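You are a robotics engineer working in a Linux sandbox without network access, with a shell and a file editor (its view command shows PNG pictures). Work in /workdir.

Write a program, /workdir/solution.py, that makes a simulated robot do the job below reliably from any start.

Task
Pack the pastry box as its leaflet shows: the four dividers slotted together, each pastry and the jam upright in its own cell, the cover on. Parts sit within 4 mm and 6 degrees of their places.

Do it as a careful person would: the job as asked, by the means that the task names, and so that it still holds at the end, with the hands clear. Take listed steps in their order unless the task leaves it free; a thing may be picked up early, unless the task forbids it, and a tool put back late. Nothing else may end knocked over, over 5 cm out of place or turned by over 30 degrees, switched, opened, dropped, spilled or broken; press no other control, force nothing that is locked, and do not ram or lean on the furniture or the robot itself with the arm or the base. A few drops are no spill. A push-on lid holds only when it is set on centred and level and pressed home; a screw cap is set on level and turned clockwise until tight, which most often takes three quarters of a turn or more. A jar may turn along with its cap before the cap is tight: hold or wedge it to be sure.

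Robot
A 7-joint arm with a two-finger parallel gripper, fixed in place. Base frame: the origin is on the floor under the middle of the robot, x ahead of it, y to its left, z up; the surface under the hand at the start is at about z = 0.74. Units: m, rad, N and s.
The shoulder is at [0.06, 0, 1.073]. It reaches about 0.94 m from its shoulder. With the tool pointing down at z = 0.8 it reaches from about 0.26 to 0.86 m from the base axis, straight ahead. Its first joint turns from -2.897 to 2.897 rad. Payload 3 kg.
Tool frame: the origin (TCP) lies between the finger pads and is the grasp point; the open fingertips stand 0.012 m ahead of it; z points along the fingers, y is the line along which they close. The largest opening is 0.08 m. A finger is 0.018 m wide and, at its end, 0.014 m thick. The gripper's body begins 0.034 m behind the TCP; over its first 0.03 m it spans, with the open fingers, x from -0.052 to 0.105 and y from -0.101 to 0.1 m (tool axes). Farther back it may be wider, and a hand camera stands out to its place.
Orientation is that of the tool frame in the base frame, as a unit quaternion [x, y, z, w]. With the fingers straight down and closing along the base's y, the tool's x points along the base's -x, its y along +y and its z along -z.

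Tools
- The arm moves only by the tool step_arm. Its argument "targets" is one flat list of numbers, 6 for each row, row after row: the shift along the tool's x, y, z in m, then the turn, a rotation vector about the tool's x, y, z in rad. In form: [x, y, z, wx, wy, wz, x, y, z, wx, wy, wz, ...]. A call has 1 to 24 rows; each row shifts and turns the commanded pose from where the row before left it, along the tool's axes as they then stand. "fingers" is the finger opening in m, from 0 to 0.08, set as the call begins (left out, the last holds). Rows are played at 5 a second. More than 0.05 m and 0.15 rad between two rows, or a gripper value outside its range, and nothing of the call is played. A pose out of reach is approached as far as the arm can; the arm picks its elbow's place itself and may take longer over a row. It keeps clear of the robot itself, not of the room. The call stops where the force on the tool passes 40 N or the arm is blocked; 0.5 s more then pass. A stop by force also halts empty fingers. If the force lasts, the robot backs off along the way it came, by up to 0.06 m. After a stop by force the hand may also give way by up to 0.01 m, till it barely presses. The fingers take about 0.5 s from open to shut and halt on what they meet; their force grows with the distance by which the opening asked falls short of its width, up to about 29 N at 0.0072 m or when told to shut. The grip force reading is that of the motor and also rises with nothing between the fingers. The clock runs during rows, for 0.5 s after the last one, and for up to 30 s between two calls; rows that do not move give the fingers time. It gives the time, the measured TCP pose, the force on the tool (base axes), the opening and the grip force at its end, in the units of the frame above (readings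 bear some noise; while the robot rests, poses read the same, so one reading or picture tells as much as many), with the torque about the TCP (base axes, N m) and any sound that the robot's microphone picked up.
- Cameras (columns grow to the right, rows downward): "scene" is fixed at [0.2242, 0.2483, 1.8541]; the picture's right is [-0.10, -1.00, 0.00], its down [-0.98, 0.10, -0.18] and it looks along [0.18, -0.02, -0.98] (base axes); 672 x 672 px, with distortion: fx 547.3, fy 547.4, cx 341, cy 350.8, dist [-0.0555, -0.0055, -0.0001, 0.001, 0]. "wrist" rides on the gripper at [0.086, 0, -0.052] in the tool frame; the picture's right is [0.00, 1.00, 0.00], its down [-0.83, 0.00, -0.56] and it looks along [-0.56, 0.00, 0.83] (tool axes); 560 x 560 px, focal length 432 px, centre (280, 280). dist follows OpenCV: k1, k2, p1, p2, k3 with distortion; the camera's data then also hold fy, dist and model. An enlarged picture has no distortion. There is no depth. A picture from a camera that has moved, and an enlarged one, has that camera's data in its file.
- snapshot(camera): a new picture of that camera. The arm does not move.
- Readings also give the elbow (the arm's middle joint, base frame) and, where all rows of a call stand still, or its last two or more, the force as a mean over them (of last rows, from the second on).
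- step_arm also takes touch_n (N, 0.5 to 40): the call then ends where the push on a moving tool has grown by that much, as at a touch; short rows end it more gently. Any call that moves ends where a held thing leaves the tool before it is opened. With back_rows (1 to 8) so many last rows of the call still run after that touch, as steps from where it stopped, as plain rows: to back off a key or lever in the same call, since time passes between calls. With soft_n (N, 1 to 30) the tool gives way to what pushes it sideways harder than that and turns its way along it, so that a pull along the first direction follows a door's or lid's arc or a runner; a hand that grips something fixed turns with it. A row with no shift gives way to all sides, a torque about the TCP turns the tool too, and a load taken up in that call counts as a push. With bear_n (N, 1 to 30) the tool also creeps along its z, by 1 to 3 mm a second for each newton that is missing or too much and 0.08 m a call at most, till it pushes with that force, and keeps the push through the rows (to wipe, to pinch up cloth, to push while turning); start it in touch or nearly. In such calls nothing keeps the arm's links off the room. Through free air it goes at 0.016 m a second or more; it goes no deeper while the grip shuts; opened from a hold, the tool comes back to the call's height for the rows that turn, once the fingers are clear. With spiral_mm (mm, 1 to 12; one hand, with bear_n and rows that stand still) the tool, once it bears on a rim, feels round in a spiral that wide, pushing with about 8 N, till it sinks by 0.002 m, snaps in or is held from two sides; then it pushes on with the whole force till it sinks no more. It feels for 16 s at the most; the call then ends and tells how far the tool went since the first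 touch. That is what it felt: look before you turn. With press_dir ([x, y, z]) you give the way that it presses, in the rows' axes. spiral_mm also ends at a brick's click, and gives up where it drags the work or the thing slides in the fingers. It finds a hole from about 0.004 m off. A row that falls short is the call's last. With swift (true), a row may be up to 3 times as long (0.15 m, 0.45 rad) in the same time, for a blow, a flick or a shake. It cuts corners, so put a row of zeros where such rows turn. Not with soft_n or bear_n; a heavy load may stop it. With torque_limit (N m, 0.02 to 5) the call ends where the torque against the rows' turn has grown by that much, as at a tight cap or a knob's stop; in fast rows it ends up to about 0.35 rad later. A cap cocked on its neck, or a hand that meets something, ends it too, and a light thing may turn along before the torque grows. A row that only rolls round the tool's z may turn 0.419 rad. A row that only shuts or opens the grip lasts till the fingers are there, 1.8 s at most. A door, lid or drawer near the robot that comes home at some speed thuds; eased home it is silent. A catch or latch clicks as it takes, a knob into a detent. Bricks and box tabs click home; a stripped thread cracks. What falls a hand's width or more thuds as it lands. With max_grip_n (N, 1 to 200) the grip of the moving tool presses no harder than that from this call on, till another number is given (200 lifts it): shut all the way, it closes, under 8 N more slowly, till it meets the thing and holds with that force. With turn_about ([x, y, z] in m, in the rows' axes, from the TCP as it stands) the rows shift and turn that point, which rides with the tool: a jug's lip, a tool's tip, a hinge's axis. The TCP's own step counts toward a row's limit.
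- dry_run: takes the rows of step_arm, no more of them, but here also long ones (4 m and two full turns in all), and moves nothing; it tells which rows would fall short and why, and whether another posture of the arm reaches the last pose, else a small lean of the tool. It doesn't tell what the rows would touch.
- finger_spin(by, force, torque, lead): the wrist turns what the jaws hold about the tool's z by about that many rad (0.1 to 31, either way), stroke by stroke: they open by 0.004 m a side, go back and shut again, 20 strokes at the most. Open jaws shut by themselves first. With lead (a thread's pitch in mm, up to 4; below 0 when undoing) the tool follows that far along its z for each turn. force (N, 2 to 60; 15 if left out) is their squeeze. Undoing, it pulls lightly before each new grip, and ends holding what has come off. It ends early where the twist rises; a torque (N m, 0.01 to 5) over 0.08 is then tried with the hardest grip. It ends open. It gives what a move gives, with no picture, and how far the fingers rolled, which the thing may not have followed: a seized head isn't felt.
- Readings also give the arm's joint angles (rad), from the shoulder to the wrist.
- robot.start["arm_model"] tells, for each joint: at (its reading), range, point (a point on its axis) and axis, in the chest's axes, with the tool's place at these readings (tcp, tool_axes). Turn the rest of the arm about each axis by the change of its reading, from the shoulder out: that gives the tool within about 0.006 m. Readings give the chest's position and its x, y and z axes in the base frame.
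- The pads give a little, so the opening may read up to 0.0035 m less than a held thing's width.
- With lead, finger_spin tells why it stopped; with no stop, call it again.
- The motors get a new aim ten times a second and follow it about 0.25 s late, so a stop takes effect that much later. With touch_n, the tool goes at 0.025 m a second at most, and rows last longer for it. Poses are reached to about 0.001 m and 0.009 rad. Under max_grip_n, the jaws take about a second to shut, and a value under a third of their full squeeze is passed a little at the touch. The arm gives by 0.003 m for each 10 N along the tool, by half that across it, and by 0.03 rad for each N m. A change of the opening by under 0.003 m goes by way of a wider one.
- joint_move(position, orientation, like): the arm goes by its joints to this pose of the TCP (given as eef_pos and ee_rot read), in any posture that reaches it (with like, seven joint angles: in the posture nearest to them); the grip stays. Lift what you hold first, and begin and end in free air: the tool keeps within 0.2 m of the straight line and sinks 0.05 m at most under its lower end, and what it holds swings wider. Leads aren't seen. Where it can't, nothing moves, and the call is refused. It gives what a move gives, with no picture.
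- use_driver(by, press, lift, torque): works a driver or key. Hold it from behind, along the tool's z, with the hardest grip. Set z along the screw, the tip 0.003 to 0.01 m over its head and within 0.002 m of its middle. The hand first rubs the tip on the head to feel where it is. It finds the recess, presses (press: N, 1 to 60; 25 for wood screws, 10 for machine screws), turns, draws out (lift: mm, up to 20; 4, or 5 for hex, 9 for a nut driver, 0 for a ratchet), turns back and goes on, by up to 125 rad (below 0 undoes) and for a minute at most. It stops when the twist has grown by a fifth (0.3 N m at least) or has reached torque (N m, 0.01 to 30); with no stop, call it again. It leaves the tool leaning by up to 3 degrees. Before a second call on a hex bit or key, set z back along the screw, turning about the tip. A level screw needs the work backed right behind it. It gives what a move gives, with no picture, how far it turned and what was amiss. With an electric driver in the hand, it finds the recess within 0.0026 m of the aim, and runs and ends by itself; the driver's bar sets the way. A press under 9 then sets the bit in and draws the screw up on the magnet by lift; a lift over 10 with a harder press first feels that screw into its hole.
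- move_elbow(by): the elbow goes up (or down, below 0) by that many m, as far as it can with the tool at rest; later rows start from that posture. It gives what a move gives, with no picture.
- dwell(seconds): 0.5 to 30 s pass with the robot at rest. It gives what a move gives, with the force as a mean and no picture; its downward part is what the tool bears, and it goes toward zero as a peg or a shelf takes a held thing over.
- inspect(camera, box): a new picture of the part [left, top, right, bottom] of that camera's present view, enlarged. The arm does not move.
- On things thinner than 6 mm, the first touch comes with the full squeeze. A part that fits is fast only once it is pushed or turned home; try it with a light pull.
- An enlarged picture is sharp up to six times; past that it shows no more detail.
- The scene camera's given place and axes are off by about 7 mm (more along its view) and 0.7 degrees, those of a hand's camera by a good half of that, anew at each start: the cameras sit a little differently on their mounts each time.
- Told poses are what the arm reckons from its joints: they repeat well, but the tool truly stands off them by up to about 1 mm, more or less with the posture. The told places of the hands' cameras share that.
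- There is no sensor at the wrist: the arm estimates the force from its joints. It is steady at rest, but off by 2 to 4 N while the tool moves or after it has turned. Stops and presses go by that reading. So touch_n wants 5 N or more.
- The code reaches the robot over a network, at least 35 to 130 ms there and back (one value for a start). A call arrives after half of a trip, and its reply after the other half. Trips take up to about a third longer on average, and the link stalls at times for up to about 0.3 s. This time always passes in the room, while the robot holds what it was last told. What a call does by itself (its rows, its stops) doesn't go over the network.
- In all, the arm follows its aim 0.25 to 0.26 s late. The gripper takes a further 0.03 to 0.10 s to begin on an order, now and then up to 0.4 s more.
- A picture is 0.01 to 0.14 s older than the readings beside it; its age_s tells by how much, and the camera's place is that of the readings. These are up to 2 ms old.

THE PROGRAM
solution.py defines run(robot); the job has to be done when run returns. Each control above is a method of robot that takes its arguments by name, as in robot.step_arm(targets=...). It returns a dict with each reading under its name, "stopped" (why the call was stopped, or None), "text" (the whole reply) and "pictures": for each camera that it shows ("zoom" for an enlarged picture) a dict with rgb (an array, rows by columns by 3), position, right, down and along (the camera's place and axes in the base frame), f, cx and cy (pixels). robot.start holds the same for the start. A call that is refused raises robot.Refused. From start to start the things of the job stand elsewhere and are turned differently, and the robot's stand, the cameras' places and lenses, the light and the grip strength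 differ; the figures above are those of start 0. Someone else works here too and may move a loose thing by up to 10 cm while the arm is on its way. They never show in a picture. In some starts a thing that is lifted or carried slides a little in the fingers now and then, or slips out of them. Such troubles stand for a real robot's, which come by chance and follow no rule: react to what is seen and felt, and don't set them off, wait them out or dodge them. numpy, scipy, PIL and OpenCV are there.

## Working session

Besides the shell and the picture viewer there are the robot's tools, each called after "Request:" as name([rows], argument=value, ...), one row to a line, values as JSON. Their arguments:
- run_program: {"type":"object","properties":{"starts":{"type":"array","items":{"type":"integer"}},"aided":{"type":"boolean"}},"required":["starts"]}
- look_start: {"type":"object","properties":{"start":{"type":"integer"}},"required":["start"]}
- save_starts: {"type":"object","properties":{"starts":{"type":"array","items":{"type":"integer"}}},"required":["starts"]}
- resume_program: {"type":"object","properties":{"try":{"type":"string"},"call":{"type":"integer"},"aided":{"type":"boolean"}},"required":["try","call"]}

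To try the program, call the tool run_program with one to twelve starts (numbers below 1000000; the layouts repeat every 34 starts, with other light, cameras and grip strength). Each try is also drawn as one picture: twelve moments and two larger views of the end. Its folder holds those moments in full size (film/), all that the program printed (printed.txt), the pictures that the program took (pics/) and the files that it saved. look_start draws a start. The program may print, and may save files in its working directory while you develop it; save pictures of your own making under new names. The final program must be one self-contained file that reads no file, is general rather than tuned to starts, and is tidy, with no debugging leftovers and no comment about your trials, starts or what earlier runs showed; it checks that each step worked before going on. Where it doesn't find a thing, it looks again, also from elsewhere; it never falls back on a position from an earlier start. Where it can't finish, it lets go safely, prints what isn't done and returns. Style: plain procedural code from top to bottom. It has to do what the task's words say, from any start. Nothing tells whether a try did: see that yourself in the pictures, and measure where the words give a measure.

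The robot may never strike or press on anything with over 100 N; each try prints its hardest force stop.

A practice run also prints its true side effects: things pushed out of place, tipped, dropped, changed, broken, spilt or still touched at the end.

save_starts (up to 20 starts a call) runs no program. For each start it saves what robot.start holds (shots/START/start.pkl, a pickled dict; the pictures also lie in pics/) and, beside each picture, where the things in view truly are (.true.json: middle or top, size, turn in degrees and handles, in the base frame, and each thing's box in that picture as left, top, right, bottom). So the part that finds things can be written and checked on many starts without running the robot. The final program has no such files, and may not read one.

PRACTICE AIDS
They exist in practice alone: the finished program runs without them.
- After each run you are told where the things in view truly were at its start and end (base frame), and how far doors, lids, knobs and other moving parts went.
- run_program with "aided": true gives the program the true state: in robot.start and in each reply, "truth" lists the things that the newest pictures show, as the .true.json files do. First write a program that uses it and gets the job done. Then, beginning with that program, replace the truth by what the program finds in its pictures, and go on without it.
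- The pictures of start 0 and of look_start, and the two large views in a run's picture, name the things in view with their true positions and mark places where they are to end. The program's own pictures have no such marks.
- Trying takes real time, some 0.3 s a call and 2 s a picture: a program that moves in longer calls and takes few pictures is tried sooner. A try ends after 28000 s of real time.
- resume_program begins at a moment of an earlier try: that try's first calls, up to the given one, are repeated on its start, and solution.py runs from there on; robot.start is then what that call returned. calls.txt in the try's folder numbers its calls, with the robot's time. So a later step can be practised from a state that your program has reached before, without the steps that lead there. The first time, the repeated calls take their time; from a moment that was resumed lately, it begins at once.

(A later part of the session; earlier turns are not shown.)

```bash
cd /workdir && cat src/p1_geometry.py src/p2_models.py
```

```text
"""Packs the pastry box: long dividers, short dividers, three rows of pastries, cover.

Everything is found with the hand camera, by fitting models of the things to the edges in its
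pictures. Lengths are in metres, but the models' tables are written in millimetres.
"""
import functools
import itertools
from types import SimpleNamespace

import cv2
import numpy as np
from scipy import ndimage
from scipy.spatial.transform import Rotation

MM = 0.001
X, Y, Z = np.eye(3)
CORNERS = np.array(list(itertools.product((-1, 1), repeat=3)))


# ---------------------------------------------------------------- geometry

def turn(vector):
    return Rotation.from_rotvec(vector).as_matrix()


def turn_of(axes):
    return Rotation.from_matrix(axes).as_rotvec()


def pose(place=(0, 0, 0), axes=np.eye(3)):
    matrix = np.eye(4)
    matrix[:3, :3], matrix[:3, 3] = axes, place
    return matrix


def inverse(frame):
    return pose(-frame[:3, :3].T @ frame[:3, 3], frame[:3, :3].T)


def apply(frame, points):
    return np.asarray(points) @ frame[:3, :3].T + frame[:3, 3]


def shifted(frame, shift):
    return pose(frame[:3, 3] + shift, frame[:3, :3])


def turned_round(frame):
    return pose(frame[:3, 3], turn(np.pi * Z) @ frame[:3, :3])


def between(a, b, share):
    axes = turn(turn_of(a[:3, :3])) @ turn(share * turn_of(a[:3, :3].T @ b[:3, :3]))
    return pose(a[:3, 3] + share * (b[:3, 3] - a[:3, 3]), axes)


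def unit(vectors):
    return vectors / np.maximum(np.linalg.norm(vectors, axis=-1, keepdims=True), 1e-12)


def wrap(angle, period=2 * np.pi):
    return (angle + period / 2) % period - period / 2


def bearing(vector):
    return np.arctan2(vector[1], vector[0])


def level(angle):
    return np.array([np.cos(angle), np.sin(angle), 0.0])


def apart(a, b):
    """Distance and angle between two poses."""
    return np.linalg.norm(a[:3, 3] - b[:3, 3]), np.linalg.norm(turn_of(a[:3, :3].T @ b[:3, :3]))


def spread(a, b):
    """Distance between two poses as seen from above."""
    return np.linalg.norm(a[:2, 3] - b[:2, 3])


def swing(a, b):
    """The shortest turn that takes direction a to direction b."""
    axis = np.cross(a, b)
    return turn(unit(axis) * np.arctan2(np.linalg.norm(axis), a @ b))


def corners(frame, blocks):
    return apply(frame, (blocks[:, None, :3] + CORNERS * blocks[:, None, 3:]).reshape(-1, 3))


# ---------------------------------------------------------------- models of the things

# How brightness, redness and yellowness change across an edge, from the thing outward:
# three weights for the signed changes, three for changes either way.
GREEN, BRIGHT, DARK, BAKED, PLAIN = range(5)
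CONTRASTS = np.array([[0.2, 1.0, 0.0, 0.0, 0.0, 0.0],
                      [-1.0, 0.0, 0.0, 0.0, 0.0, 0.0],
                      [1.0, 0.0, 0.0, 0.0, 0.0, 0.0],
                      [0.0, -1.0, -0.15, 0.3, 0.0, 0.0],
                      [0.0, 0.0, 0.0, 0.8, 0.8, 0.1]], np.float32)
IS_GREEN, IS_BROWN, IS_PALE = range(3)

TABLE = 0.74
FLOOR = 3 * MM
INSIDE = np.array([93, 78]) * MM
CELL = np.array([63, 53, 0]) * MM
LARGE = ("leaflet", "box", "cover", "pan", "rack")
DIVIDERS = ("long divider", "short divider")
PASTRIES = ("croissant", "swirl", "chocolate roll", "brioche", "jam")
ROWS = (("croissant", "swirl", "chocolate roll"),
        ("brioche", "jam", "brioche"),
        ("chocolate roll", "swirl", "croissant"))
COUNTS = {"leaflet": 1, "box": 1, "cover": 1, "pan": 1, "rack": 1, "long divider": 2, "short divider": 2,
          "croissant": 2, "swirl": 2, "chocolate roll": 2, "brioche": 2, "jam": 1}

# How far a divider's slots are from its middle, and whether they open upward or downward in the box.
SLOTS = {"long divider": (31.5, 1), "short divider": (26.5, -1)}

# Spots of the print that are lighter than the spots half a turn from them.
PRINTS = {"box": [(x, 0, 3) for x in (-64.5, -54, -38, -10.5, 59.5, 70)] + [(17, 51, 3), (17, -53, 3)],
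          "cover": [(x, -59, 49.3) for x in range(-30, 31, 2)] + [(x, -34, 49.3) for x in range(-64, 65, 4)]}

# A pastry's top: its height, and the ranges of how deep its dark lines are and of how red it is.
TOPS = {"croissant": (27, (0.08, 0.45), (0.28, 0.75)), "chocolate roll": (29, (0.2, 3), (0.28, 0.75)),
        "swirl": (29, (0.22, 3), (0.14, 0.47)), "brioche": (28, (0.04, 0.35), (0.42, 0.85)),
        "jam": (42, (0.001, 0.05), (-0.12, 0.42))}


def edge(a, b, out, contrast, step=7):
    """Rows of (point, tangent, outward direction, contrast) along a straight edge."""
    a, b = np.array(a, float), np.array(b, float)
    count = max(1, round(np.linalg.norm(b - a) / step))
    return [np.r_[(a + (b - a) * (i + 0.5) / count) * MM, unit(b - a), out, contrast]
            for i in range(count)]


def outline(x, y, z, contrast, corner=0, side=1, step=7):
    """The four edges of a level rectangle with these half sizes."""
    rows = []
    for s in (-1, 1):
        rows += edge((s * x, corner - y, z), (s * x, y - corner, z), side * s * X, contrast, step)
        rows += edge((corner - x, s * y, z), (x - corner, s * y, z), side * s * Y, contrast, step)
    return rows


def curve(points, contrast, side=1):
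    """Edge rows along a chain of points; outward is to its right, seen from above."""
    points = np.array(points, float)
    return [edge(a, b, side * unit(np.cross(b - a, Z)), contrast, 1e3)[0]
            for a, b in zip(points, points[1:])]


def ring(radius, z, count=32):
    return [radius * level(a) + z * Z for a in np.linspace(0, 2 * np.pi, count + 1)]


def slice_across(x, middle, width, height, slant=0):
    """A cross section of a rolled pastry: round above, flattened below."""
    angles = np.linspace(0, 2 * np.pi, 24, endpoint=False)
    rise = np.where(np.sin(angles) > 0, 0.62, 0.48) * np.sin(angles)
    across = width * np.cos(angles)
    return np.c_[x + slant * across, middle + across, height * np.maximum(0.38 + rise, 0)]


def patch(xs, ys, z, colour, weight):
    """Rows of (point, colour, weight) over an area that has this colour, or lacks it."""
    return [(x * MM, y * MM, z * MM, colour, weight / (len(xs) * len(ys))) for x in xs for y in ys]


def baked(x, y, z):
    """A brown top of these half sizes, with nothing brown close around it."""
    inside = [(k * x * np.cos(a) * MM, k * y * np.sin(a) * MM, z * MM, IS_BROWN, 0.6 / 16)
              for k in (0.3, 0.7) for a in np.arange(8) * np.pi / 4]
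    return inside + [((x + 14) * np.cos(a) * MM, (y + 14) * np.sin(a) * MM, z * MM, IS_BROWN, -0.4 / 12)
                     for a in np.arange(12) * np.pi / 6]


def model(blocks, edges=(), patches=(), lumps=(), rests=(np.eye(4),), period=np.pi, slack=0.4):
    """Blocks (middle, half size) fill a thing's room; lumps are convex pieces of its outline."""
    blocks = np.array(blocks, float) * MM
    return SimpleNamespace(blocks=blocks, edges=np.array(edges).reshape(-1, 10),
                           patches=np.array(patches).reshape(-1, 5),
                           lumps=[(np.vstack(points) * MM, contrast) for points, contrast in lumps],
                           rests=rests, period=period, slack=slack * MM,
                           size=np.max(np.abs(blocks[:, :2]) + blocks[:, 3:5]))


def box_model():
    edges = outline(96, 81, 24.5, BRIGHT, 3) + outline(93, 78, 24.5, BRIGHT, 3, -1)
    edges += outline(102, 87, 1.8, GREEN, 3)
    blocks = [(0, 0, 1, 102, 87, 1)]
    for s in (-1, 1):
        blocks += [(s * 94.5, 0, 12.35, 1.5, 81, 12.35), (0, s * 79.5, 12.35, 96, 1.5, 12.35)]
        for e in (-1, 1):
            edges += edge((s * 31.5 + e * 0.8, -76, 3), (s * 31.5 + e * 0.8, 76, 3), e * X, DARK)
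            edges += edge((-90, s * 26.5 + e * 0.8, 3), (90, s * 26.5 + e * 0.8, 3), e * Y, DARK)
    patches = patch((-63, 0, 63), (-67, -39, -13, 13, 39, 67), 3, IS_PALE, 0.3)
    return model(blocks, edges, patches)


def cover_model():
    edges = outline(100, 85, 49.3, GREEN, 3) + outline(100, 85, 0, GREEN, 3, step=14)
    edges += outline(90, 75, 49.3, BRIGHT, 10) + outline(88, 73, 49.3, BRIGHT, 10, -1)
    for x, y in itertools.product((-100, 100), (-85, 85)):
        edges += edge((x, y, 3), (x, y, 46), (x / 100, y / 85, 0), GREEN)
    patches = patch((-75, -50, 50, 75), (-62, -15, 15, 62), 49.3, IS_GREEN, 0.6)
    return model([(0, 0, 24.6, 100, 85, 24.6), (0, 0, 63.6, 40, 2.5, 14.4)], edges, patches)


def pan_model():
    edges = outline(121.7, 134.7, 23.3, PLAIN, 25) + outline(117.5, 130.5, 24, BRIGHT, 25, -1)
    edges += outline(107.5, 120.5, 1.5, PLAIN, 20, step=14)
    blocks = []
    for s in (-1, 1):
        for x, z, wide, high in ((119.7, 22, 2.2, 1.5), (116.2, 16, 2.2, 5), (111.8, 6.5, 2.5, 5)):
            blocks += [(s * x, 0, z, wide, x + 1, high), (0, s * (x + 13), z, x - 12, wide, high)]
        blocks += [(s * 111.5, e * 124.5, 17, 5.5, 5.5, 7) for e in (-1, 1)]
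    return model(blocks, edges, slack=0.8)


def rack_model():
    edges, blocks = [], [(0, 0, 1, 68, 62, 1)]
    for s in (-1, 1):
        edges += edge((-55, s * 62, 1.5), (55, s * 62, 1.5), s * Y, BAKED)
        for low, high in ((-62, -47), (-43, -17), (-13, 13), (17, 43), (47, 62)):
            blocks.append((s * 62, (low + high) / 2, 4, 6, (high - low) / 2, 4))
            edges += edge((s * 68, low, 8), (s * 68, high, 8), s * X, PLAIN, 5)
            edges += edge((s * 56, low, 8), (s * 56, high, 8), -s * X, PLAIN, 5)
            edges += edge((s * 56, low, 8), (s * 68, low, 8), -Y, PLAIN)
            edges += edge((s * 56, high, 8), (s * 68, high, 8), Y, PLAIN)
    patches = patch((-62, -20, 20, 62), (-56, -30, 0, 30, 56), 4, IS_BROWN, 0.7)
    patches += patch((-40, 0, 40), (-70, 70), 4, IS_BROWN, -0.2)
    patches += patch((-77, 77), (-30, 0, 30), 4, IS_BROWN, -0.2)
    return model(blocks, edges, patches, slack=0.6)


def leaflet_model():
    """The board's own frame: the middle of its foot, with y running up its face."""
    edges = edge((-205, 0, 0), (205, 0, 0), -Y, BRIGHT)
    for s in (-1, 1):
        edges += edge((s * 210, 5, 0), (s * 210, 290, 0), s * X, BRIGHT)
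    patches = patch((-190, -160, -20, 20, 170, 190), (15, 30), 0, IS_PALE, 0.3)
    patches += patch((-115, -100, -85, 80, 100, 120), (35, 50), 0, IS_GREEN, 0.6)
    patches += patch((-180, -20, 20, 180), (35, 50), 0, IS_GREEN, -0.6)
    return model([(0, 155, -12, 210, 155, 12)], edges, patches,
                 rests=[pose(axes=turn(np.radians(60) * X))], period=2 * np.pi, slack=0.8)


def divider_model(half, slot, slotted):
    """Its frame is at its middle, upright as in the box."""
    edges = []
    for s, e in itertools.product((-1, 1), (-1, 1)):
        spans = [(3 - half, half - 3)]
        if e == slotted:
            spans = [(3 - half, -slot - 4), (4 - slot, slot - 4), (slot + 4, half - 3)]
        for low, high in spans:
            edges += edge((low, s * 1.5, e * 10), (high, s * 1.5, e * 10), s * Y + e * Z, PLAIN)
        edges += edge((e * half, s * 1.5, -6), (e * half, s * 1.5, 9), e * X + s * Y, PLAIN, 3)
        for side in (-1, 1):
            x = e * slot + side * 2
            edges += edge((x, s * 1.5, slotted), (x, s * 1.5, slotted * 7), s * Y - side * X, PLAIN, 3)
    for e in (-1, 1):
        edges += 3 * edge((e * half, -1.5, 10), (e * half, 1.5, 10), e * X + Z, PLAIN)
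        if slotted > 0:
            for side in (-1, 1):
                x = e * slot + side * 4.5
                edges += 2 * edge((x, -1.5, 10), (x, 1.5, 10), Z - side * X, PLAIN)
    patches = patch(np.linspace(12 - half, half - 12, 14), [0], 9, IS_BROWN, 0.5)
    patches += patch((3 - half, 7 - half, half - 7, half - 3), [0], 9, IS_BROWN, 0.4)
    patches += patch((-half - 9, -half - 4, half + 4, half + 9), [0], 9, IS_BROWN, -0.35)
    rests = [pose(10 * MM * Z), pose(1.5 * MM * Z, turn(np.pi / 2 * X))]
    return model([(0, 0, 0, half, 1.5, 10)], edges, patches, rests=rests)


def croissant_model():
    bands = ((6.1, 0.07, 0, 18.7, 31.2, 1), (11.3, 0.08, 0.5, 15.1, 26.5, 1.08), (16.5, 0.14, 1.6, 11.7, 20, 1.11),
             (20, 0.16, 3, 8.2, 16.3, 1.18), (23.5, 0.05, 4.8, 5.3, 10.8, 1.25), (27, 0, 7.3, 1.6, 5.3, 2.4))
    lumps, edges, near, lean = [], [], 0, 0
    for far, slant, middle, width, height, taper in bands:
        outer = slice_across(far, middle, width, height, slant)
        inner = slice_across(near, middle - 0.3 * (taper - 1) * width, taper * width, taper * height, lean)
        for s in (-1, 1):
            lumps.append(([inner * (s, 1, 1), outer * (s, 1, 1)], BAKED))
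            edges += curve(outer[1:12] * (s, 1, 1), PLAIN) if far < 21 else []
        near, lean = far, slant
    blocks = [(0, 0, 12, 7, 17, 12), (0, 0, 15, 7, 10, 15), (0, 1, 9, 16, 11, 9), (0, 5, 4, 25, 5, 4)]
    return model(blocks, edges, baked(23, 17, 18), lumps, period=2 * np.pi, slack=0.75)


def roll_model():
    sections = ((0, 1), (10, 0.99), (17, 0.94), (21, 0.85), (23.7, 0.62))
    lumps = [([slice_across(s * x, 0, 18.8 * k, 31 * k) + 13 * (1 - k) * Z
               for x, k in sections for s in (-1, 1)], BAKED)]
    edges = []
    for x, side in itertools.product((-11.7, 0, 11.7), (-1, 1)):
        stripe = slice_across(x + side * 1.0, 0, 19.1, 31.3)[3:10]
        edges += 2 * curve(stripe + 0.1 * stripe[:, 1:2] * X, DARK, -side)
    blocks = [(0, 0, 11, 22, 16.5, 11), (0, 0, 14.5, 20, 9, 14.5)]
    return model(blocks, edges, baked(24, 19, 18), lumps, slack=0.9)


def round_blocks(radius, low, high):
    return [(0, 0, (low + high) / 2, radius * a, radius * b, (high - low) / 2)
            for a, b in ((0.9, 0.44), (0.71, 0.71), (0.44, 0.9))]


def swirl_model():
    lumps = [([ring(r, z) for r, z in ((19, 0), (20.7, 5), (21, 15), (20.3, 26.5), (18, 29))], BAKED)]
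    return model(round_blocks(21, 0, 28), curve(ring(19.5, 28.5, 24), PLAIN), baked(21, 21, 18), lumps, period=0, slack=0.9)


def brioche_model():
    body = ((16.5, 0), (20.2, 13), (19.6, 17), (17, 21.5), (12.5, 25), (7, 27))
    knob = [ring(9.1 * np.cos(a), 30.8 + 8.2 * np.sin(a), 20) for a in np.linspace(-0.8, 1.4, 7)]
    lumps = [([ring(r, z) for r, z in body], BAKED), (knob, BAKED)]
    edges = curve(ring(19.8, 14.5, 24), BAKED)
    return model(round_blocks(20, 0, 17) + round_blocks(9, 17, 37), edges, baked(20, 20, 18), lumps,
                 period=0, slack=0.9)


def jam_model():
    lumps = [([ring(19, 0), ring(20, 2), ring(20, 30)], PLAIN),
             ([ring(19.5, 33), ring(19.5, 41), ring(18.6, 42)], PLAIN)]
    edges = curve(ring(19, 41.9, 24), PLAIN) + curve(ring(19.6, 33, 24), PLAIN)
    return model(round_blocks(20, 0, 41.5), edges, lumps=lumps, period=0, slack=0.7)


MODELS = {"box": box_model(), "cover": cover_model(), "pan": pan_model(), "rack": rack_model(),
          "leaflet": leaflet_model(),
          "long divider": divider_model(92, *SLOTS["long divider"]),
          "short divider": divider_model(77, *SLOTS["short divider"]),
          "croissant": croissant_model(), "chocolate roll": roll_model(), "swirl": swirl_model(),
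          "brioche": brioche_model(), "jam": jam_model()}


def new_thing(kind, where):
    """The tag, which comes first, makes two things equal only if they are the same."""
    return SimpleNamespace(tag=object(), kind=kind, pose=where, match=0.0, seen=0.0, origin=None, spoilt=[])


def is_upright(thing):
    return thing.pose[2, 2] > 0.97


def is_flat(thing):
    return thing.kind in DIVIDERS and abs(thing.pose[2, 1]) > 0.9


def finger_blocks(gap):
    blocks = []
    for s in (-1, 1):
        blocks += [(0, s * (gap / 2 + 7 * MM), 1.5 * MM, 9 * MM, 7 * MM, 10.5 * MM),
                   (0, s * (gap / 2 + 12 * MM), -13 * MM, 10 * MM, 8 * MM, 5 * MM),
                   (0, s * (gap / 2 + 17 * MM), -29 * MM, 10.5 * MM, 9.5 * MM, 11 * MM)]
    return np.array(blocks)
```

```bash
cd /workdir && cat src/p3_vision.py src/p4_search.py
```

```text
# ---------------------------------------------------------------- fitting models to pictures

MOUNT = pose((0.0864, 0, -0.0519), turn(-0.597 * Y) @ turn(np.pi / 2 * Z))
SLIDING = np.eye(6)[[0, 1, 5]]
FREE = np.eye(6)


def new_view(picture, tcp, gap):
    """A hand-camera picture with the tool pose at which it was taken."""
    told = Rotation.from_matrix(np.array([picture[k] for k in ("right", "down", "along")]).T).as_matrix()
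    light = cv2.GaussianBlur(picture["rgb"].astype(np.float32), (0, 0), 0.6) + 8
    red, green, blue = np.log(light).transpose(2, 0, 1)
    maps = np.dstack([(red + green) / 2, red - green, green - blue])
    return SimpleNamespace(tool=pose(tcp, told @ MOUNT[:3, :3].T), gap=gap, f=picture["f"],
                           centre=np.array([picture["cx"], picture["cy"]]) - 0.5,
                           maps=maps, usual=np.median(maps[:400:4, ::4], axis=(0, 1)))


def eye(job, view):
    return view.tool @ job.mount


def project(job, view, points):
    local = apply(inverse(eye(job, view)), points)
    return view.f * local[..., :2] / np.maximum(local[..., 2:], 1e-4) + view.centre


def sample(view, pixels):
    pixels = np.clip(pixels, -1, 2000).astype(np.float32)
    return cv2.remap(view.maps, pixels[..., 0], pixels[..., 1], cv2.INTER_LINEAR,
                     borderMode=cv2.BORDER_REPLICATE)


def behind(frame, blocks, points, camera):
    """Which points have one of these blocks between them and the camera."""
    start = apply(inverse(frame), points)[:, None] - blocks[:, :3]
    ray = (apply(inverse(frame), camera) - blocks[:, :3]) - start
    ray[np.abs(ray) < 1e-9] = 1e-9
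    a, b = (-blocks[:, 3:] - start) / ray, (blocks[:, 3:] - start) / ray
    return (np.maximum(np.minimum(a, b).max(2), 0) < np.minimum(np.maximum(a, b).min(2), 1)).any(1)


def grown(blocks, by):
    return blocks + np.r_[0, 0, 0, by, by, by]


def in_sight(job, view, points, thing=None):
    """Which points are in the picture and not hidden by the fingers or by other known things."""
    camera = eye(job, view)[:3, 3]
    pixels = project(job, view, points)
    clear = ((pixels > 4) & (pixels < np.array(view.maps.shape[1::-1]) - 5)).all(1)
    if clear.any():
        clear &= ~behind(view.tool, grown(finger_blocks(view.gap), job.doubt), points, camera)
        for other in job.things:
            if other is not thing and (np.linalg.norm(points[:, :2] - other.pose[:2, 3], axis=1).min()
                                       < 1.5 * MODELS[other.kind].size + 0.08):
                clear &= ~behind(other.pose, grown(MODELS[other.kind].blocks, -0.2 * MM), points, camera)
    return clear


def near_picture(job, view, thing):
    local = apply(inverse(eye(job, view)), thing.pose[:3, 3])
    return np.abs(local[:2]).max() < local[2] * view.centre[0] / view.f + 1.8 * MODELS[thing.kind].size


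def contours(job, thing, view):
    """The outlines of the thing's lumps in a view, as pixel polygons with their points in space."""
    found = []
    for points, contrast in MODELS[thing.kind].lumps:
        points = apply(thing.pose, points)
        pixels = project(job, view, points).astype(np.float32)
        order = cv2.convexHull(pixels, returnPoints=False)[:, 0]
        found.append((pixels[order], points[order], contrast))
    return found


def visible_edges(job, thing, view):
    """Edge rows of the thing, in the base frame, that the thing itself does not hide."""
    shape, camera = MODELS[thing.kind], eye(job, view)[:3, 3]
    rows = shape.edges.copy()
    rows[:, :3] = apply(thing.pose, rows[:, :3])
    rows[:, 3:9] = (rows[:, 3:9].reshape(-1, 3) @ thing.pose[:3, :3].T).reshape(-1, 6)
    rows = [rows[~behind(thing.pose, grown(shape.blocks, -0.3 * MM), rows[:, :3], camera)]]
    lumps = contours(job, thing, view)
    for polygon, points, contrast in lumps:
        loop = np.vstack([points, points[:1]])
        run = np.r_[0, np.cumsum(np.linalg.norm(np.cross(np.diff(loop, axis=0), unit(points - camera)), axis=1))]
        at = np.arange(0, run[-1], 2 * MM)
        spots, ahead, back = (np.c_[tuple(np.interp((at + d) % run[-1], run, loop[:, k]) for k in range(3))]
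                              for d in (0, 0.5 * MM, -0.5 * MM))
        tangent = unit(ahead - back)
        out = unit(np.cross(tangent, spots - camera))
        out *= np.sign(np.sum(out * (spots - points.mean(0)), axis=1, keepdims=True))
        beside = project(job, view, spots + 0.7 * MM * out)
        free = [not any(other is not polygon and cv2.pointPolygonTest(other, tuple(p), False) > 0
                        for other, _, _ in lumps) for p in beside]
        rows.append(np.c_[spots, tangent, out, np.full(len(at), contrast)][free])
    return np.vstack(rows)


def probe(job, thing, views, reach):
    """Looks across every visible edge of the thing for how strong an edge lies at each offset."""
    offsets = np.linspace(-reach, reach, 41)
    parts, share = [], 0
    for view in views:
        if not near_picture(job, view, thing):
            continue
        rows = visible_edges(job, thing, view)
        rays = rows[:, :3] - eye(job, view)[:3, 3]
        across = np.cross(rows[:, 3:6], unit(rays))
        keep = in_sight(job, view, rows[:, :3], thing) & (np.linalg.norm(across, axis=1) > 0.25)
        if not keep.any():
            continue
        share = max(share, keep.mean())
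        rows, across = rows[keep], unit(across[keep])
        across *= np.where(np.sum(across * rows[:, 6:9], axis=1, keepdims=True) < 0, -1, 1)
        grain = np.linalg.norm(rays[keep], axis=1) / view.f
        here = project(job, view, rows[:, :3])
        normal = (project(job, view, rows[:, :3] + MM * across) - here) / MM
        along = (project(job, view, rows[:, :3] + MM * rows[:, 3:6]) - here) * 0.7
        half = np.maximum(grain, max(reach / 16, MODELS[thing.kind].slack / 2))[:, None]
        change = 0
        for side, slide in itertools.product((-1, 1), (-1, 0, 1)):
            pixels = (here + slide * along)[:, None] + (offsets + side * half)[..., None] * normal[:, None]
            change = change + side * sample(view, pixels) / 3
        weights = CONTRASTS[rows[:, 9].astype(int)][:, None]
        strength = np.sum(np.dstack([change, np.abs(change)]) * weights, axis=2)
        parts.append((rows[:, :3], across, np.maximum(strength, 0), grain))
    if not parts:
        return None
    points, across, strength, grain = (np.concatenate(p) for p in zip(*parts))
    return SimpleNamespace(points=points, across=across, strength=strength, offsets=offsets, share=share,
                           noise=np.hypot(0.7 * grain, MODELS[thing.kind].slack))


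def peaks(found):
    """Offset and strength of the best edge near each probed point."""
    offsets, strength = found.offsets, found.strength
    best = np.argmax((strength * (1 - 0.6 * (offsets / offsets[-1]) ** 2))[:, 1:-1], axis=1) + 1
    near = np.abs(np.arange(len(offsets)) - best[:, None]) <= 4
    top = strength[np.arange(len(best)), best]
    mass = near * np.maximum(strength - 0.7 * top[:, None], 0) + 1e-9
    return mass @ offsets / mass.sum(1), top


def solve(slopes, offset, strength, noise, stiffness):
    """Robust least squares for the steps that bring the probed points onto their edges."""
    step = np.zeros(slopes.shape[1])
    for scale in (20, 6, 3, 1.5, 1, 1):
        miss = (offset - slopes @ step) / noise
        weight = strength ** 2 / (strength ** 2 + 0.01) / (1 + (miss / scale) ** 2) ** 2 / noise ** 2
        step = np.linalg.solve(slopes.T @ (slopes * weight[:, None]) + np.diag(stiffness),
                               slopes.T @ (weight * offset))
    return step


def vote(slopes, found):
    """The step, out of a grid of them, that puts the most points on an edge."""
    count, reach = slopes.shape[1], found.offsets[-1]
    ticks = {1: 33, 2: 25, 3: 13, 4: 7}.get(count, 5)
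    steps = np.array(list(itertools.product(np.linspace(-1, 1, ticks), repeat=count))) * 0.75 * reach
    worth = ndimage.maximum_filter1d(found.strength / (found.strength + 0.15), 2 * (12 // ticks) + 1, axis=1)
    worth = ndimage.gaussian_filter1d(worth, 1.0, axis=1)
    pick = np.arange(0, len(worth), 1 + len(worth) // 700)
    index = np.clip(np.rint(steps @ slopes[pick].T * (20 / reach) + 20).astype(int), 0, 40)
    return steps[np.argmax(worth[pick, index].mean(1) - 0.01 * np.sum((steps / reach) ** 2, axis=1))]


def slopes_of(found, origin):
    return np.c_[found.across, np.cross(found.points - origin, found.across)]


def moved(frame, twist, origin):
    axes = turn(twist[3:])
    return pose(origin + twist[:3] + axes @ (frame[:3, 3] - origin), axes @ frame[:3, :3])


def fit(job, thing, views, reach=4 * MM, ways=SLIDING, origin=None):
    """Moves the thing, in the given ways, onto the pictures' edges; notes how well it matches."""
    shape = MODELS[thing.kind]
    if not shape.period and thing.pose[2, 2] ** 2 > 0.99 and ways is SLIDING:
        ways = ways[:2]
    ways = ways * np.repeat([1, 1 / shape.size], 3)
    thing.match = thing.seen = 0.0
    fine = 2
    while fine >= 0:
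        least = max(1.5 * MM, 2.5 * shape.slack)
        found = probe(job, thing, views, max(reach, least))
        if found is None or len(found.points) < 10:
            return thing
        centre = thing.pose[:3, 3] if origin is None else origin
        slopes = slopes_of(found, centre) @ ways.T
        if reach > least:
            thing.pose = moved(thing.pose, vote(slopes, found) @ ways, centre)
            reach *= 0.45
        else:
            if fine and len(ways):
                step = solve(slopes, *peaks(found), found.noise, np.full(len(ways), MM ** -2))
                thing.pose = moved(thing.pose, step @ ways, centre)
            fine -= 1
    offset, strength = peaks(found)
    hits = np.minimum(strength / 0.12, 1) * np.exp(-0.5 * (offset / found.noise) ** 2)
    telling = (found.across @ thing.pose[:3, :3][:, np.abs(thing.pose[2, :3]) < 0.75]) ** 2
    thing.match = np.sqrt(hits.mean() * np.min(hits @ telling / (telling.sum(0) + 1)))
    thing.seen = found.share
    return thing


def likeness(job, thing, views):
    """From 0 to 1, how well the top of a pastry has the dark lines and the redness of its kind."""
    height, lines, redness = TOPS[thing.kind]
    steps = np.arange(-12, 13)
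    spots = apply(thing.pose, np.dstack([*np.meshgrid(steps, steps), np.full((25, 25), height)]) * MM)
    views = [view for view in views if in_sight(job, view, spots[::8, ::8].reshape(-1, 3), thing).mean() > 0.9]
    if not views or thing.pose[2, 2] < 0.9:
        return 0.85
    view = max(views, key=lambda view: unit(eye(job, view)[:3, 3] - thing.pose[:3, 3])[2])
    light, red, yellow = sample(view, project(job, view, spots)).transpose(2, 0, 1)
    depth = max(np.percentile(ndimage.grey_closing(light, (5, 5)) - light, 90), 0.002)
    red = np.median(red) - job.neutral
    pale = max(0, 0.3 - np.median(yellow) + view.usual[2])
    return np.exp(-np.linalg.norm([np.log(depth / np.clip(depth, *lines)), (red - np.clip(red, *redness)) / 0.2, pale / 0.4]))


def read_heading(job, thing, views):
    """Turns the box or the cover half round if its print shows that it faces the other way."""
    spots, lighter = np.array(PRINTS[thing.kind]) * MM, 0
    for view in views:
        pair = apply(thing.pose, np.array([spots, spots * (-1, -1, 1)]))
        light = sample(view, project(job, view, pair))[..., 0]
        lighter += np.sum((light[0] - light[1])[in_sight(job, view, pair[0], thing)
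                                                & in_sight(job, view, pair[1], thing)])
    if lighter < 0:
        thing.pose = turned_round(thing.pose)


def read_slots(job, thing, views):
    """Turns a flat divider half round if its slots show along its other edge."""
    slot, side = SLOTS[thing.kind]
    spots = np.array([[(s * slot + aside, 0, side * z) for s in (-1, 1) for z in (3, 5, 7)]
                      for aside in (0, -6, 6)]) * MM
    clearer = 0
    for view in views:
        pair = np.array([apply(frame, spots) for frame in (thing.pose, turned_round(thing.pose))])
        if in_sight(job, view, pair.reshape(-1, 3), thing).mean() > 0.7:
            own, other = (sample(view, project(job, view, points)) for points in pair)
            clearer += np.abs(own[0] - own[1:].mean(0)).sum() - np.abs(other[0] - other[1:].mean(0)).sum()
    if clearer < 0:
        thing.pose = turned_round(thing.pose)


def calibrate(job, box, views):
    """Finds how the camera sits on its mount, and the counter's height, from views of the box."""
    twins = [fit(job, new_thing("box", box.pose), [view], 14 * MM) for view in views]
    pairs = [(view, twin.pose) for view, twin in zip(views, twins) if twin.match > 0.2 and twin.seen > 0.35]
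    if len(pairs) < 5:
        return 0
    for stage in range(7):
        slopes, parts = [], []
        for view, start in pairs:
            found = probe(job, new_thing("box", start), [view], (3 if stage < 3 else 1.5) * MM)
            lag = np.sum((apply(box.pose @ inverse(start), found.points) - found.points) * found.across, axis=1)
            camera = eye(job, view)
            own = slopes_of(found, camera[:3, 3]).reshape(-1, 3) @ camera[:3, :3]
            slopes.append(np.c_[slopes_of(found, box.pose[:3, 3])[:, [0, 1, 2, 5]], -own.reshape(-1, 6)])
            offset, strength = peaks(found)
            parts.append((offset - lag, strength, found.noise))
        step = solve(np.vstack(slopes), *(np.concatenate(p) for p in zip(*parts)), np.full(10, 1e4))
        box.pose = moved(box.pose, np.r_[step[:3], 0, 0, step[3]], box.pose[:3, 3])
        job.mount = job.mount @ pose(step[4:7], turn(step[7:]))
        agree = [fit(job, new_thing("box", box.pose), [view], 0, FREE[:0]).match for view, _ in pairs]
        pairs = [(view, box.pose) for (view, _), match in zip(pairs, agree)
                 if stage != 3 or match > 0.7 * np.median(agree)]
    job.table = box.pose[2, 3]
    return sum(match > 0.55 for match in agree)
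# ---------------------------------------------------------------- searching pictures for things

GRID = 2.5 * MM
WAIST = 16 * MM * Z


def open_pixels(job, view, hiders):
    """The part of a picture that neither the fingers nor these things cover."""
    mask = np.ones(view.maps.shape[:2], np.uint8)
    solids = [(view.tool, grown(finger_blocks(view.gap), job.doubt))]
    for frame, blocks in solids + [(thing.pose, MODELS[thing.kind].blocks) for thing in hiders]:
        for points in corners(frame, blocks).reshape(-1, 8, 3):
            if apply(inverse(eye(job, view)), points)[:, 2].min() > 5 * MM:
                cv2.fillConvexPoly(mask, cv2.convexHull(project(job, view, points).astype(np.int32)), 0)
    return cv2.erode(mask, np.ones((7, 7)), borderValue=0)


def new_chart(job, views, middle, reach, hiders=()):
    """A square of the counter, to be drawn from above at any height out of these views."""
    count = int(2 * reach / GRID)
    return SimpleNamespace(views=views, masks=[open_pixels(job, view, hiders) for view in views],
                           origin=np.array(middle[:2]) - count / 2 * GRID, count=count, layers={}, answers={})


def layer(job, chart, height):
    """Colours and their slopes on a level plane, each spot from the view that sees it most steeply."""
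    if height not in chart.layers:
        steps = np.arange(chart.count) * GRID
        spots = np.dstack([*np.meshgrid(chart.origin[0] + steps, chart.origin[1] + steps),
                           np.full((chart.count,) * 2, job.table + height * MM)]).astype(np.float32)
        drawn, best = np.zeros((chart.count, chart.count, 9), np.float32), np.full(spots.shape[:2], np.inf)
        for view, mask in zip(chart.views, chart.masks):
            camera = eye(job, view)[:3, 3]
            pixels = np.clip(project(job, view, spots), -9, 2000).astype(np.float32)
            smooth = cv2.GaussianBlur(view.maps, (0, 0), 0.3 * GRID * view.f / (camera[2] - job.table))
            colours = cv2.remap(smooth, pixels, None, cv2.INTER_LINEAR)
            colours -= np.float32([view.usual[0], job.neutral, 0])
            far = np.hypot(spots[..., 0] - camera[0], spots[..., 1] - camera[1]) + 0.3 * camera[2]
            use = (cv2.remap(mask, pixels, None, cv2.INTER_NEAREST) > 0) & (far < best)
            slopes = [cv2.Sobel(colours, cv2.CV_32F, *way, scale=0.25) for way in ((1, 0), (0, 1))]
            np.copyto(drawn, np.dstack([colours, *slopes]), where=use[..., None])
            best[use] = far[use]
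        chart.layers[height] = np.ascontiguousarray(drawn.transpose(2, 0, 1)), np.isfinite(best)
    return chart.layers[height]


def has_colour(colour, light, redness):
    """From 0 to 1, given brightness and redness over what is usual in the picture."""
    return np.clip((-redness / 0.3 - 0.5, (redness - 0.08) / 0.15, light / 0.3 - 0.3)[colour], 0, 1)


def answer(job, chart, height, style, heading):
    """How well each spot shows an edge of this contrast and heading, or with no heading this colour."""
    key = height, style, heading
    if key not in chart.answers:
        drawn, known = layer(job, chart, height)
        if heading is None:
            worth = has_colour(style, drawn[0], drawn[1])
        else:
            c, s = np.float32(level(heading * np.pi / 12)[:2])
            across, along = c * drawn[3:6] + s * drawn[6:], c * drawn[6:] - s * drawn[3:6]
            weights = CONTRASTS[style]
            strength = (np.tensordot(weights[:3], across, 1) + np.tensordot(weights[3:], np.abs(across), 1)
                        - 1.5 * np.tensordot(np.abs(weights[:3]) + weights[3:], np.abs(along), 1))
            worth = cv2.blur(cv2.dilate(np.clip(strength / 0.2, 0, 1), np.ones((3, 3))), (2, 2))
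        chart.answers[key] = np.pad(np.uint8(100 * np.where(known, worth, 0.25)), 100, constant_values=25)
    return chart.answers[key]


def marks_of(job, kind, rest):
    """What a thing lying so shows from above: rows of (x, y, height, style, heading, weight)."""
    above = SimpleNamespace(tool=pose(Z, turn(np.pi * X)) @ inverse(job.mount), f=1000, centre=np.zeros(2))
    rows = visible_edges(job, new_thing(kind, rest), above)
    rows = rows[np.abs(rows[:, 5]) < 0.6]
    rows = rows[np.linspace(0, len(rows) - 1, min(len(rows), 90)).astype(int)]
    normal = np.cross(rows[:, 3:6], Z)
    normal *= np.where(np.sum(normal * rows[:, 6:9], axis=1, keepdims=True) < 0, -1, 1)
    patches = MODELS[kind].patches
    return np.vstack([np.c_[rows[:, :3], rows[:, 9], bearing(normal.T), np.full(len(rows), 1 / len(rows))],
                      np.c_[apply(rest, patches[:, :3]), patches[:, 3], np.full(len(patches), np.nan), patches[:, 4]]])


def sweep(job, chart, kind, rest, most):
    """The likeliest poses of such a thing on the chart, best first."""
    shape, marks = MODELS[kind], marks_of(job, kind, rest)
    period = shape.period if abs(rest[2, 2]) > 0.99 else 2 * np.pi
    coarse = 6 if shape.size < 0.15 else 12
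    heights = [int(h) for h in np.rint(marks[:, 2] / MM / coarse) * coarse]
    best, facing = np.full((chart.count,) * 2, -np.inf, np.float32), np.zeros((chart.count,) * 2)
    for angle in np.linspace(0, period, max(1, int(period * shape.size / (5 * MM))), endpoint=False):
        cells = np.clip(np.rint(marks[:, :2] @ turn(angle * Z)[:2, :2].T / GRID), -100, 100).astype(int) + 100
        score = np.zeros_like(best)
        for weight in np.unique(marks[:, 5]):
            total = np.zeros(best.shape, np.uint16)
            for i in np.nonzero(marks[:, 5] == weight)[0]:
                heading = None if np.isnan(marks[i, 4]) else round((marks[i, 4] + angle) * 12 / np.pi) % 24
                x, y = cells[i]
                total += answer(job, chart, heights[i], int(marks[i, 3]), heading)[y:y + chart.count, x:x + chart.count]
            score += total * np.float32(weight / 100)
        facing[score > best] = angle
        best = np.maximum(best, score)
    found = []
    ys, xs = np.nonzero(best == ndimage.maximum_filter(best, 9))
    for i in np.argsort(-best[ys, xs]):
        place = np.r_[chart.origin + GRID * np.array([xs[i], ys[i]]), job.table]
        thing = new_thing(kind, pose(place, turn(facing[ys[i], xs[i]] * Z)) @ rest)
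        thing.score = best[ys[i], xs[i]] / np.maximum(marks[:, 5], 0).sum()
        if all(spread(thing.pose, other.pose) > 12 * MM for other in found):
            found.append(thing)
        if len(found) == most:
            break
    return found


def missing(job, kind):
    return COUNTS[kind] - sum(thing.kind == kind for thing in job.things)


def known(job, kind):
    return next((thing for thing in job.things if thing.kind == kind), None)


def ground(job, place):
    """The height of what a thing at this place stands on."""
    for kind, half, height in (("box", (93, 78), 3), ("pan", (115, 128), 1.3), ("rack", (68, 62), 2)):
        holder = known(job, kind)
        if holder and np.all(np.abs(apply(inverse(holder.pose), place)[:2]) < np.array(half) * MM):
            return job.table + height * MM
    return job.table


def settle(job, thing):
    """Sets a part's height by what it stands on."""
    if thing.kind in DIVIDERS + PASTRIES:
        rest = max(MODELS[thing.kind].rests, key=lambda rest: rest[2, :3] @ thing.pose[2, :3])
        thing.pose = shifted(thing.pose, (ground(job, thing.pose[:3, 3]) + rest[2, 3] - thing.pose[2, 3]) * Z)
    return thing


def judge(job, thing, views, reach, ways=SLIDING):
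    """Fits a pastry, and lowers its match as far as its top looks unlike its kind."""
    fit(job, thing, views, reach, ways, apply(thing.pose, WAIST))
    thing.match *= likeness(job, thing, views)
    return thing


def fit_large(job, thing, views):
    """Until the camera is calibrated the views disagree, and the best of them judges the match."""
    fit(job, fit(job, thing, views, 20 * MM), views, 6 * MM)
    if job.doubt > MM and thing.seen:
        twins = [fit(job, new_thing(thing.kind, thing.pose), [view], 10 * MM) for view in views]
        thing.match = max(twin.match * min(1, twin.seen / (0.8 * thing.seen)) for twin in twins)
    return thing


def upright_at(job, views, place, kind):
    """Upright pastries of this kind, facing every way, fitted to what lies at this place."""
    guesses = [settle(job, new_thing(kind, pose(place, turn(angle * Z))))
               for angle in np.arange(0, max(MODELS[kind].period, 0.1), np.pi / 4)]
    return [judge(job, guess, views, 9 * MM) for guess in guesses if likeness(job, guess, views) > 0.45]


def tumbled_at(job, views, place, kind):
    """Pastries of this kind, tipped every way, fitted to what lies at this place."""
    guesses = [fit(job, new_thing(kind, pose(place + 0.02 * Z, axes) @ pose(-WAIST)), views, 14 * MM, FREE[:3])
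               for axes in Rotation.create_group("I").as_matrix()]
    guesses = [judge(job, judge(job, guess, views, 10 * MM, FREE), views, 6 * MM, FREE)
               for guess in sorted(guesses, key=lambda guess: -guess.match)[:8]]
    floats = [apply(guess.pose, WAIST)[2] - WAIST[2] - ground(job, place) for guess in guesses]
    return [guess for guess, high in zip(guesses, floats) if (6 if is_upright(guess) else -6) * MM < high < 35 * MM]


def admit(job, guesses, least):
    """Adds the best of these guesses to the known things, as far as such things are missing."""
    for guess in sorted(guesses, key=lambda guess: -credit(job, guess)):
        overlap = -room_of(job, guess.pose, MODELS[guess.kind].blocks)
        if (credit(job, guess) > least and missing(job, guess.kind)
                and guess.seen > (0.25 if guess.kind in LARGE else 0.45)
                and overlap < (2.5 if guess.kind in DIVIDERS else 6 if is_upright(guess) else 9) * MM
                and not any(guess.kind in DIVIDERS and other.kind in DIVIDERS and alongside(guess, other)
                            for other in job.things)):
            job.things.append(guess)


def credit(job, guess):
    """A guess's match, lowered where it lies far from the other things of the job."""
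    holder = (guess.kind in PASTRIES and known(job, "pan")) or known(job, "box")
    return guess.match - (2 * max(0, spread(holder.pose, guess.pose) - 0.46) if holder else 0)


def alongside(a, b):
    """Whether two dividers would be much the same piece."""
    local = inverse(a.pose) @ b.pose
    return abs(local[0, 0]) > 0.9 and abs(local[0, 3]) < 0.12 and np.hypot(*local[1:3, 3]) < 9 * MM


def pastry_spots(job, chart):
    """Places on the chart where something like a pastry lies and none is known, the likeliest first."""
    spots = [spot for kind in ("brioche", "jam", "chocolate roll") for spot in sweep(job, chart, kind, np.eye(4), 14)]
    taken, found = [thing.pose @ pose(WAIST) for thing in job.things if thing.kind in PASTRIES], []
    for spot in sorted(spots, key=lambda spot: -spot.score):
        if all(spread(spot.pose, place) > 12 * MM for place in taken):
            taken.append(spot.pose)
            found.append(spot)
    return found


def find_dividers(job, chart, kinds):
    guesses = []
    for lying, least in enumerate((0.78, 0.68)):
        guesses += [fit(job, settle(job, guess), chart.views, 9 * MM) for kind in kinds if missing(job, kind)
                    for guess in sweep(job, chart, kind, MODELS[kind].rests[lying], 12)]
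        admit(job, guesses, least)


def find_pastries(job, chart, kinds):
    guesses = [guess for spot in pastry_spots(job, chart) if spot.score > 0.6
               for kind in kinds for guess in upright_at(job, chart.views, spot.pose[:3, 3], kind)]
    admit(job, guesses, 0.75)
    fallen = [kind for kind in kinds if missing(job, kind) and any(thing.kind == kind for thing in job.lost)]
    for spot, kind in itertools.product(pastry_spots(job, chart)[:4] if fallen else (), fallen):
        guesses += tumbled_at(job, chart.views, spot.pose[:3, 3], kind)
    admit(job, guesses, 0.62)


def discover(job, views, middle, reach, kinds):
    """Searches the views for the missing things of these kinds, from the large to the small."""
    chart = new_chart(job, views, middle, reach)
    for kind in (kind for kind in LARGE if kind in kinds and missing(job, kind)):
        guesses = sweep(job, chart, kind, MODELS[kind].rests[0], 4)
        admit(job, [fit_large(job, guess, views) for guess in guesses if guess.score > 0.5], 0.6)
        if kind == "cover" and known(job, kind):
            read_heading(job, known(job, kind), views)
    chart = new_chart(job, views, middle, reach, [t for t in job.things if t.kind in ("leaflet", "cover")])
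    for find, family in ((find_dividers, DIVIDERS), (find_pastries, PASTRIES)):
        if wanted := [kind for kind in family if kind in kinds and missing(job, kind)]:
            find(job, chart, wanted)
```

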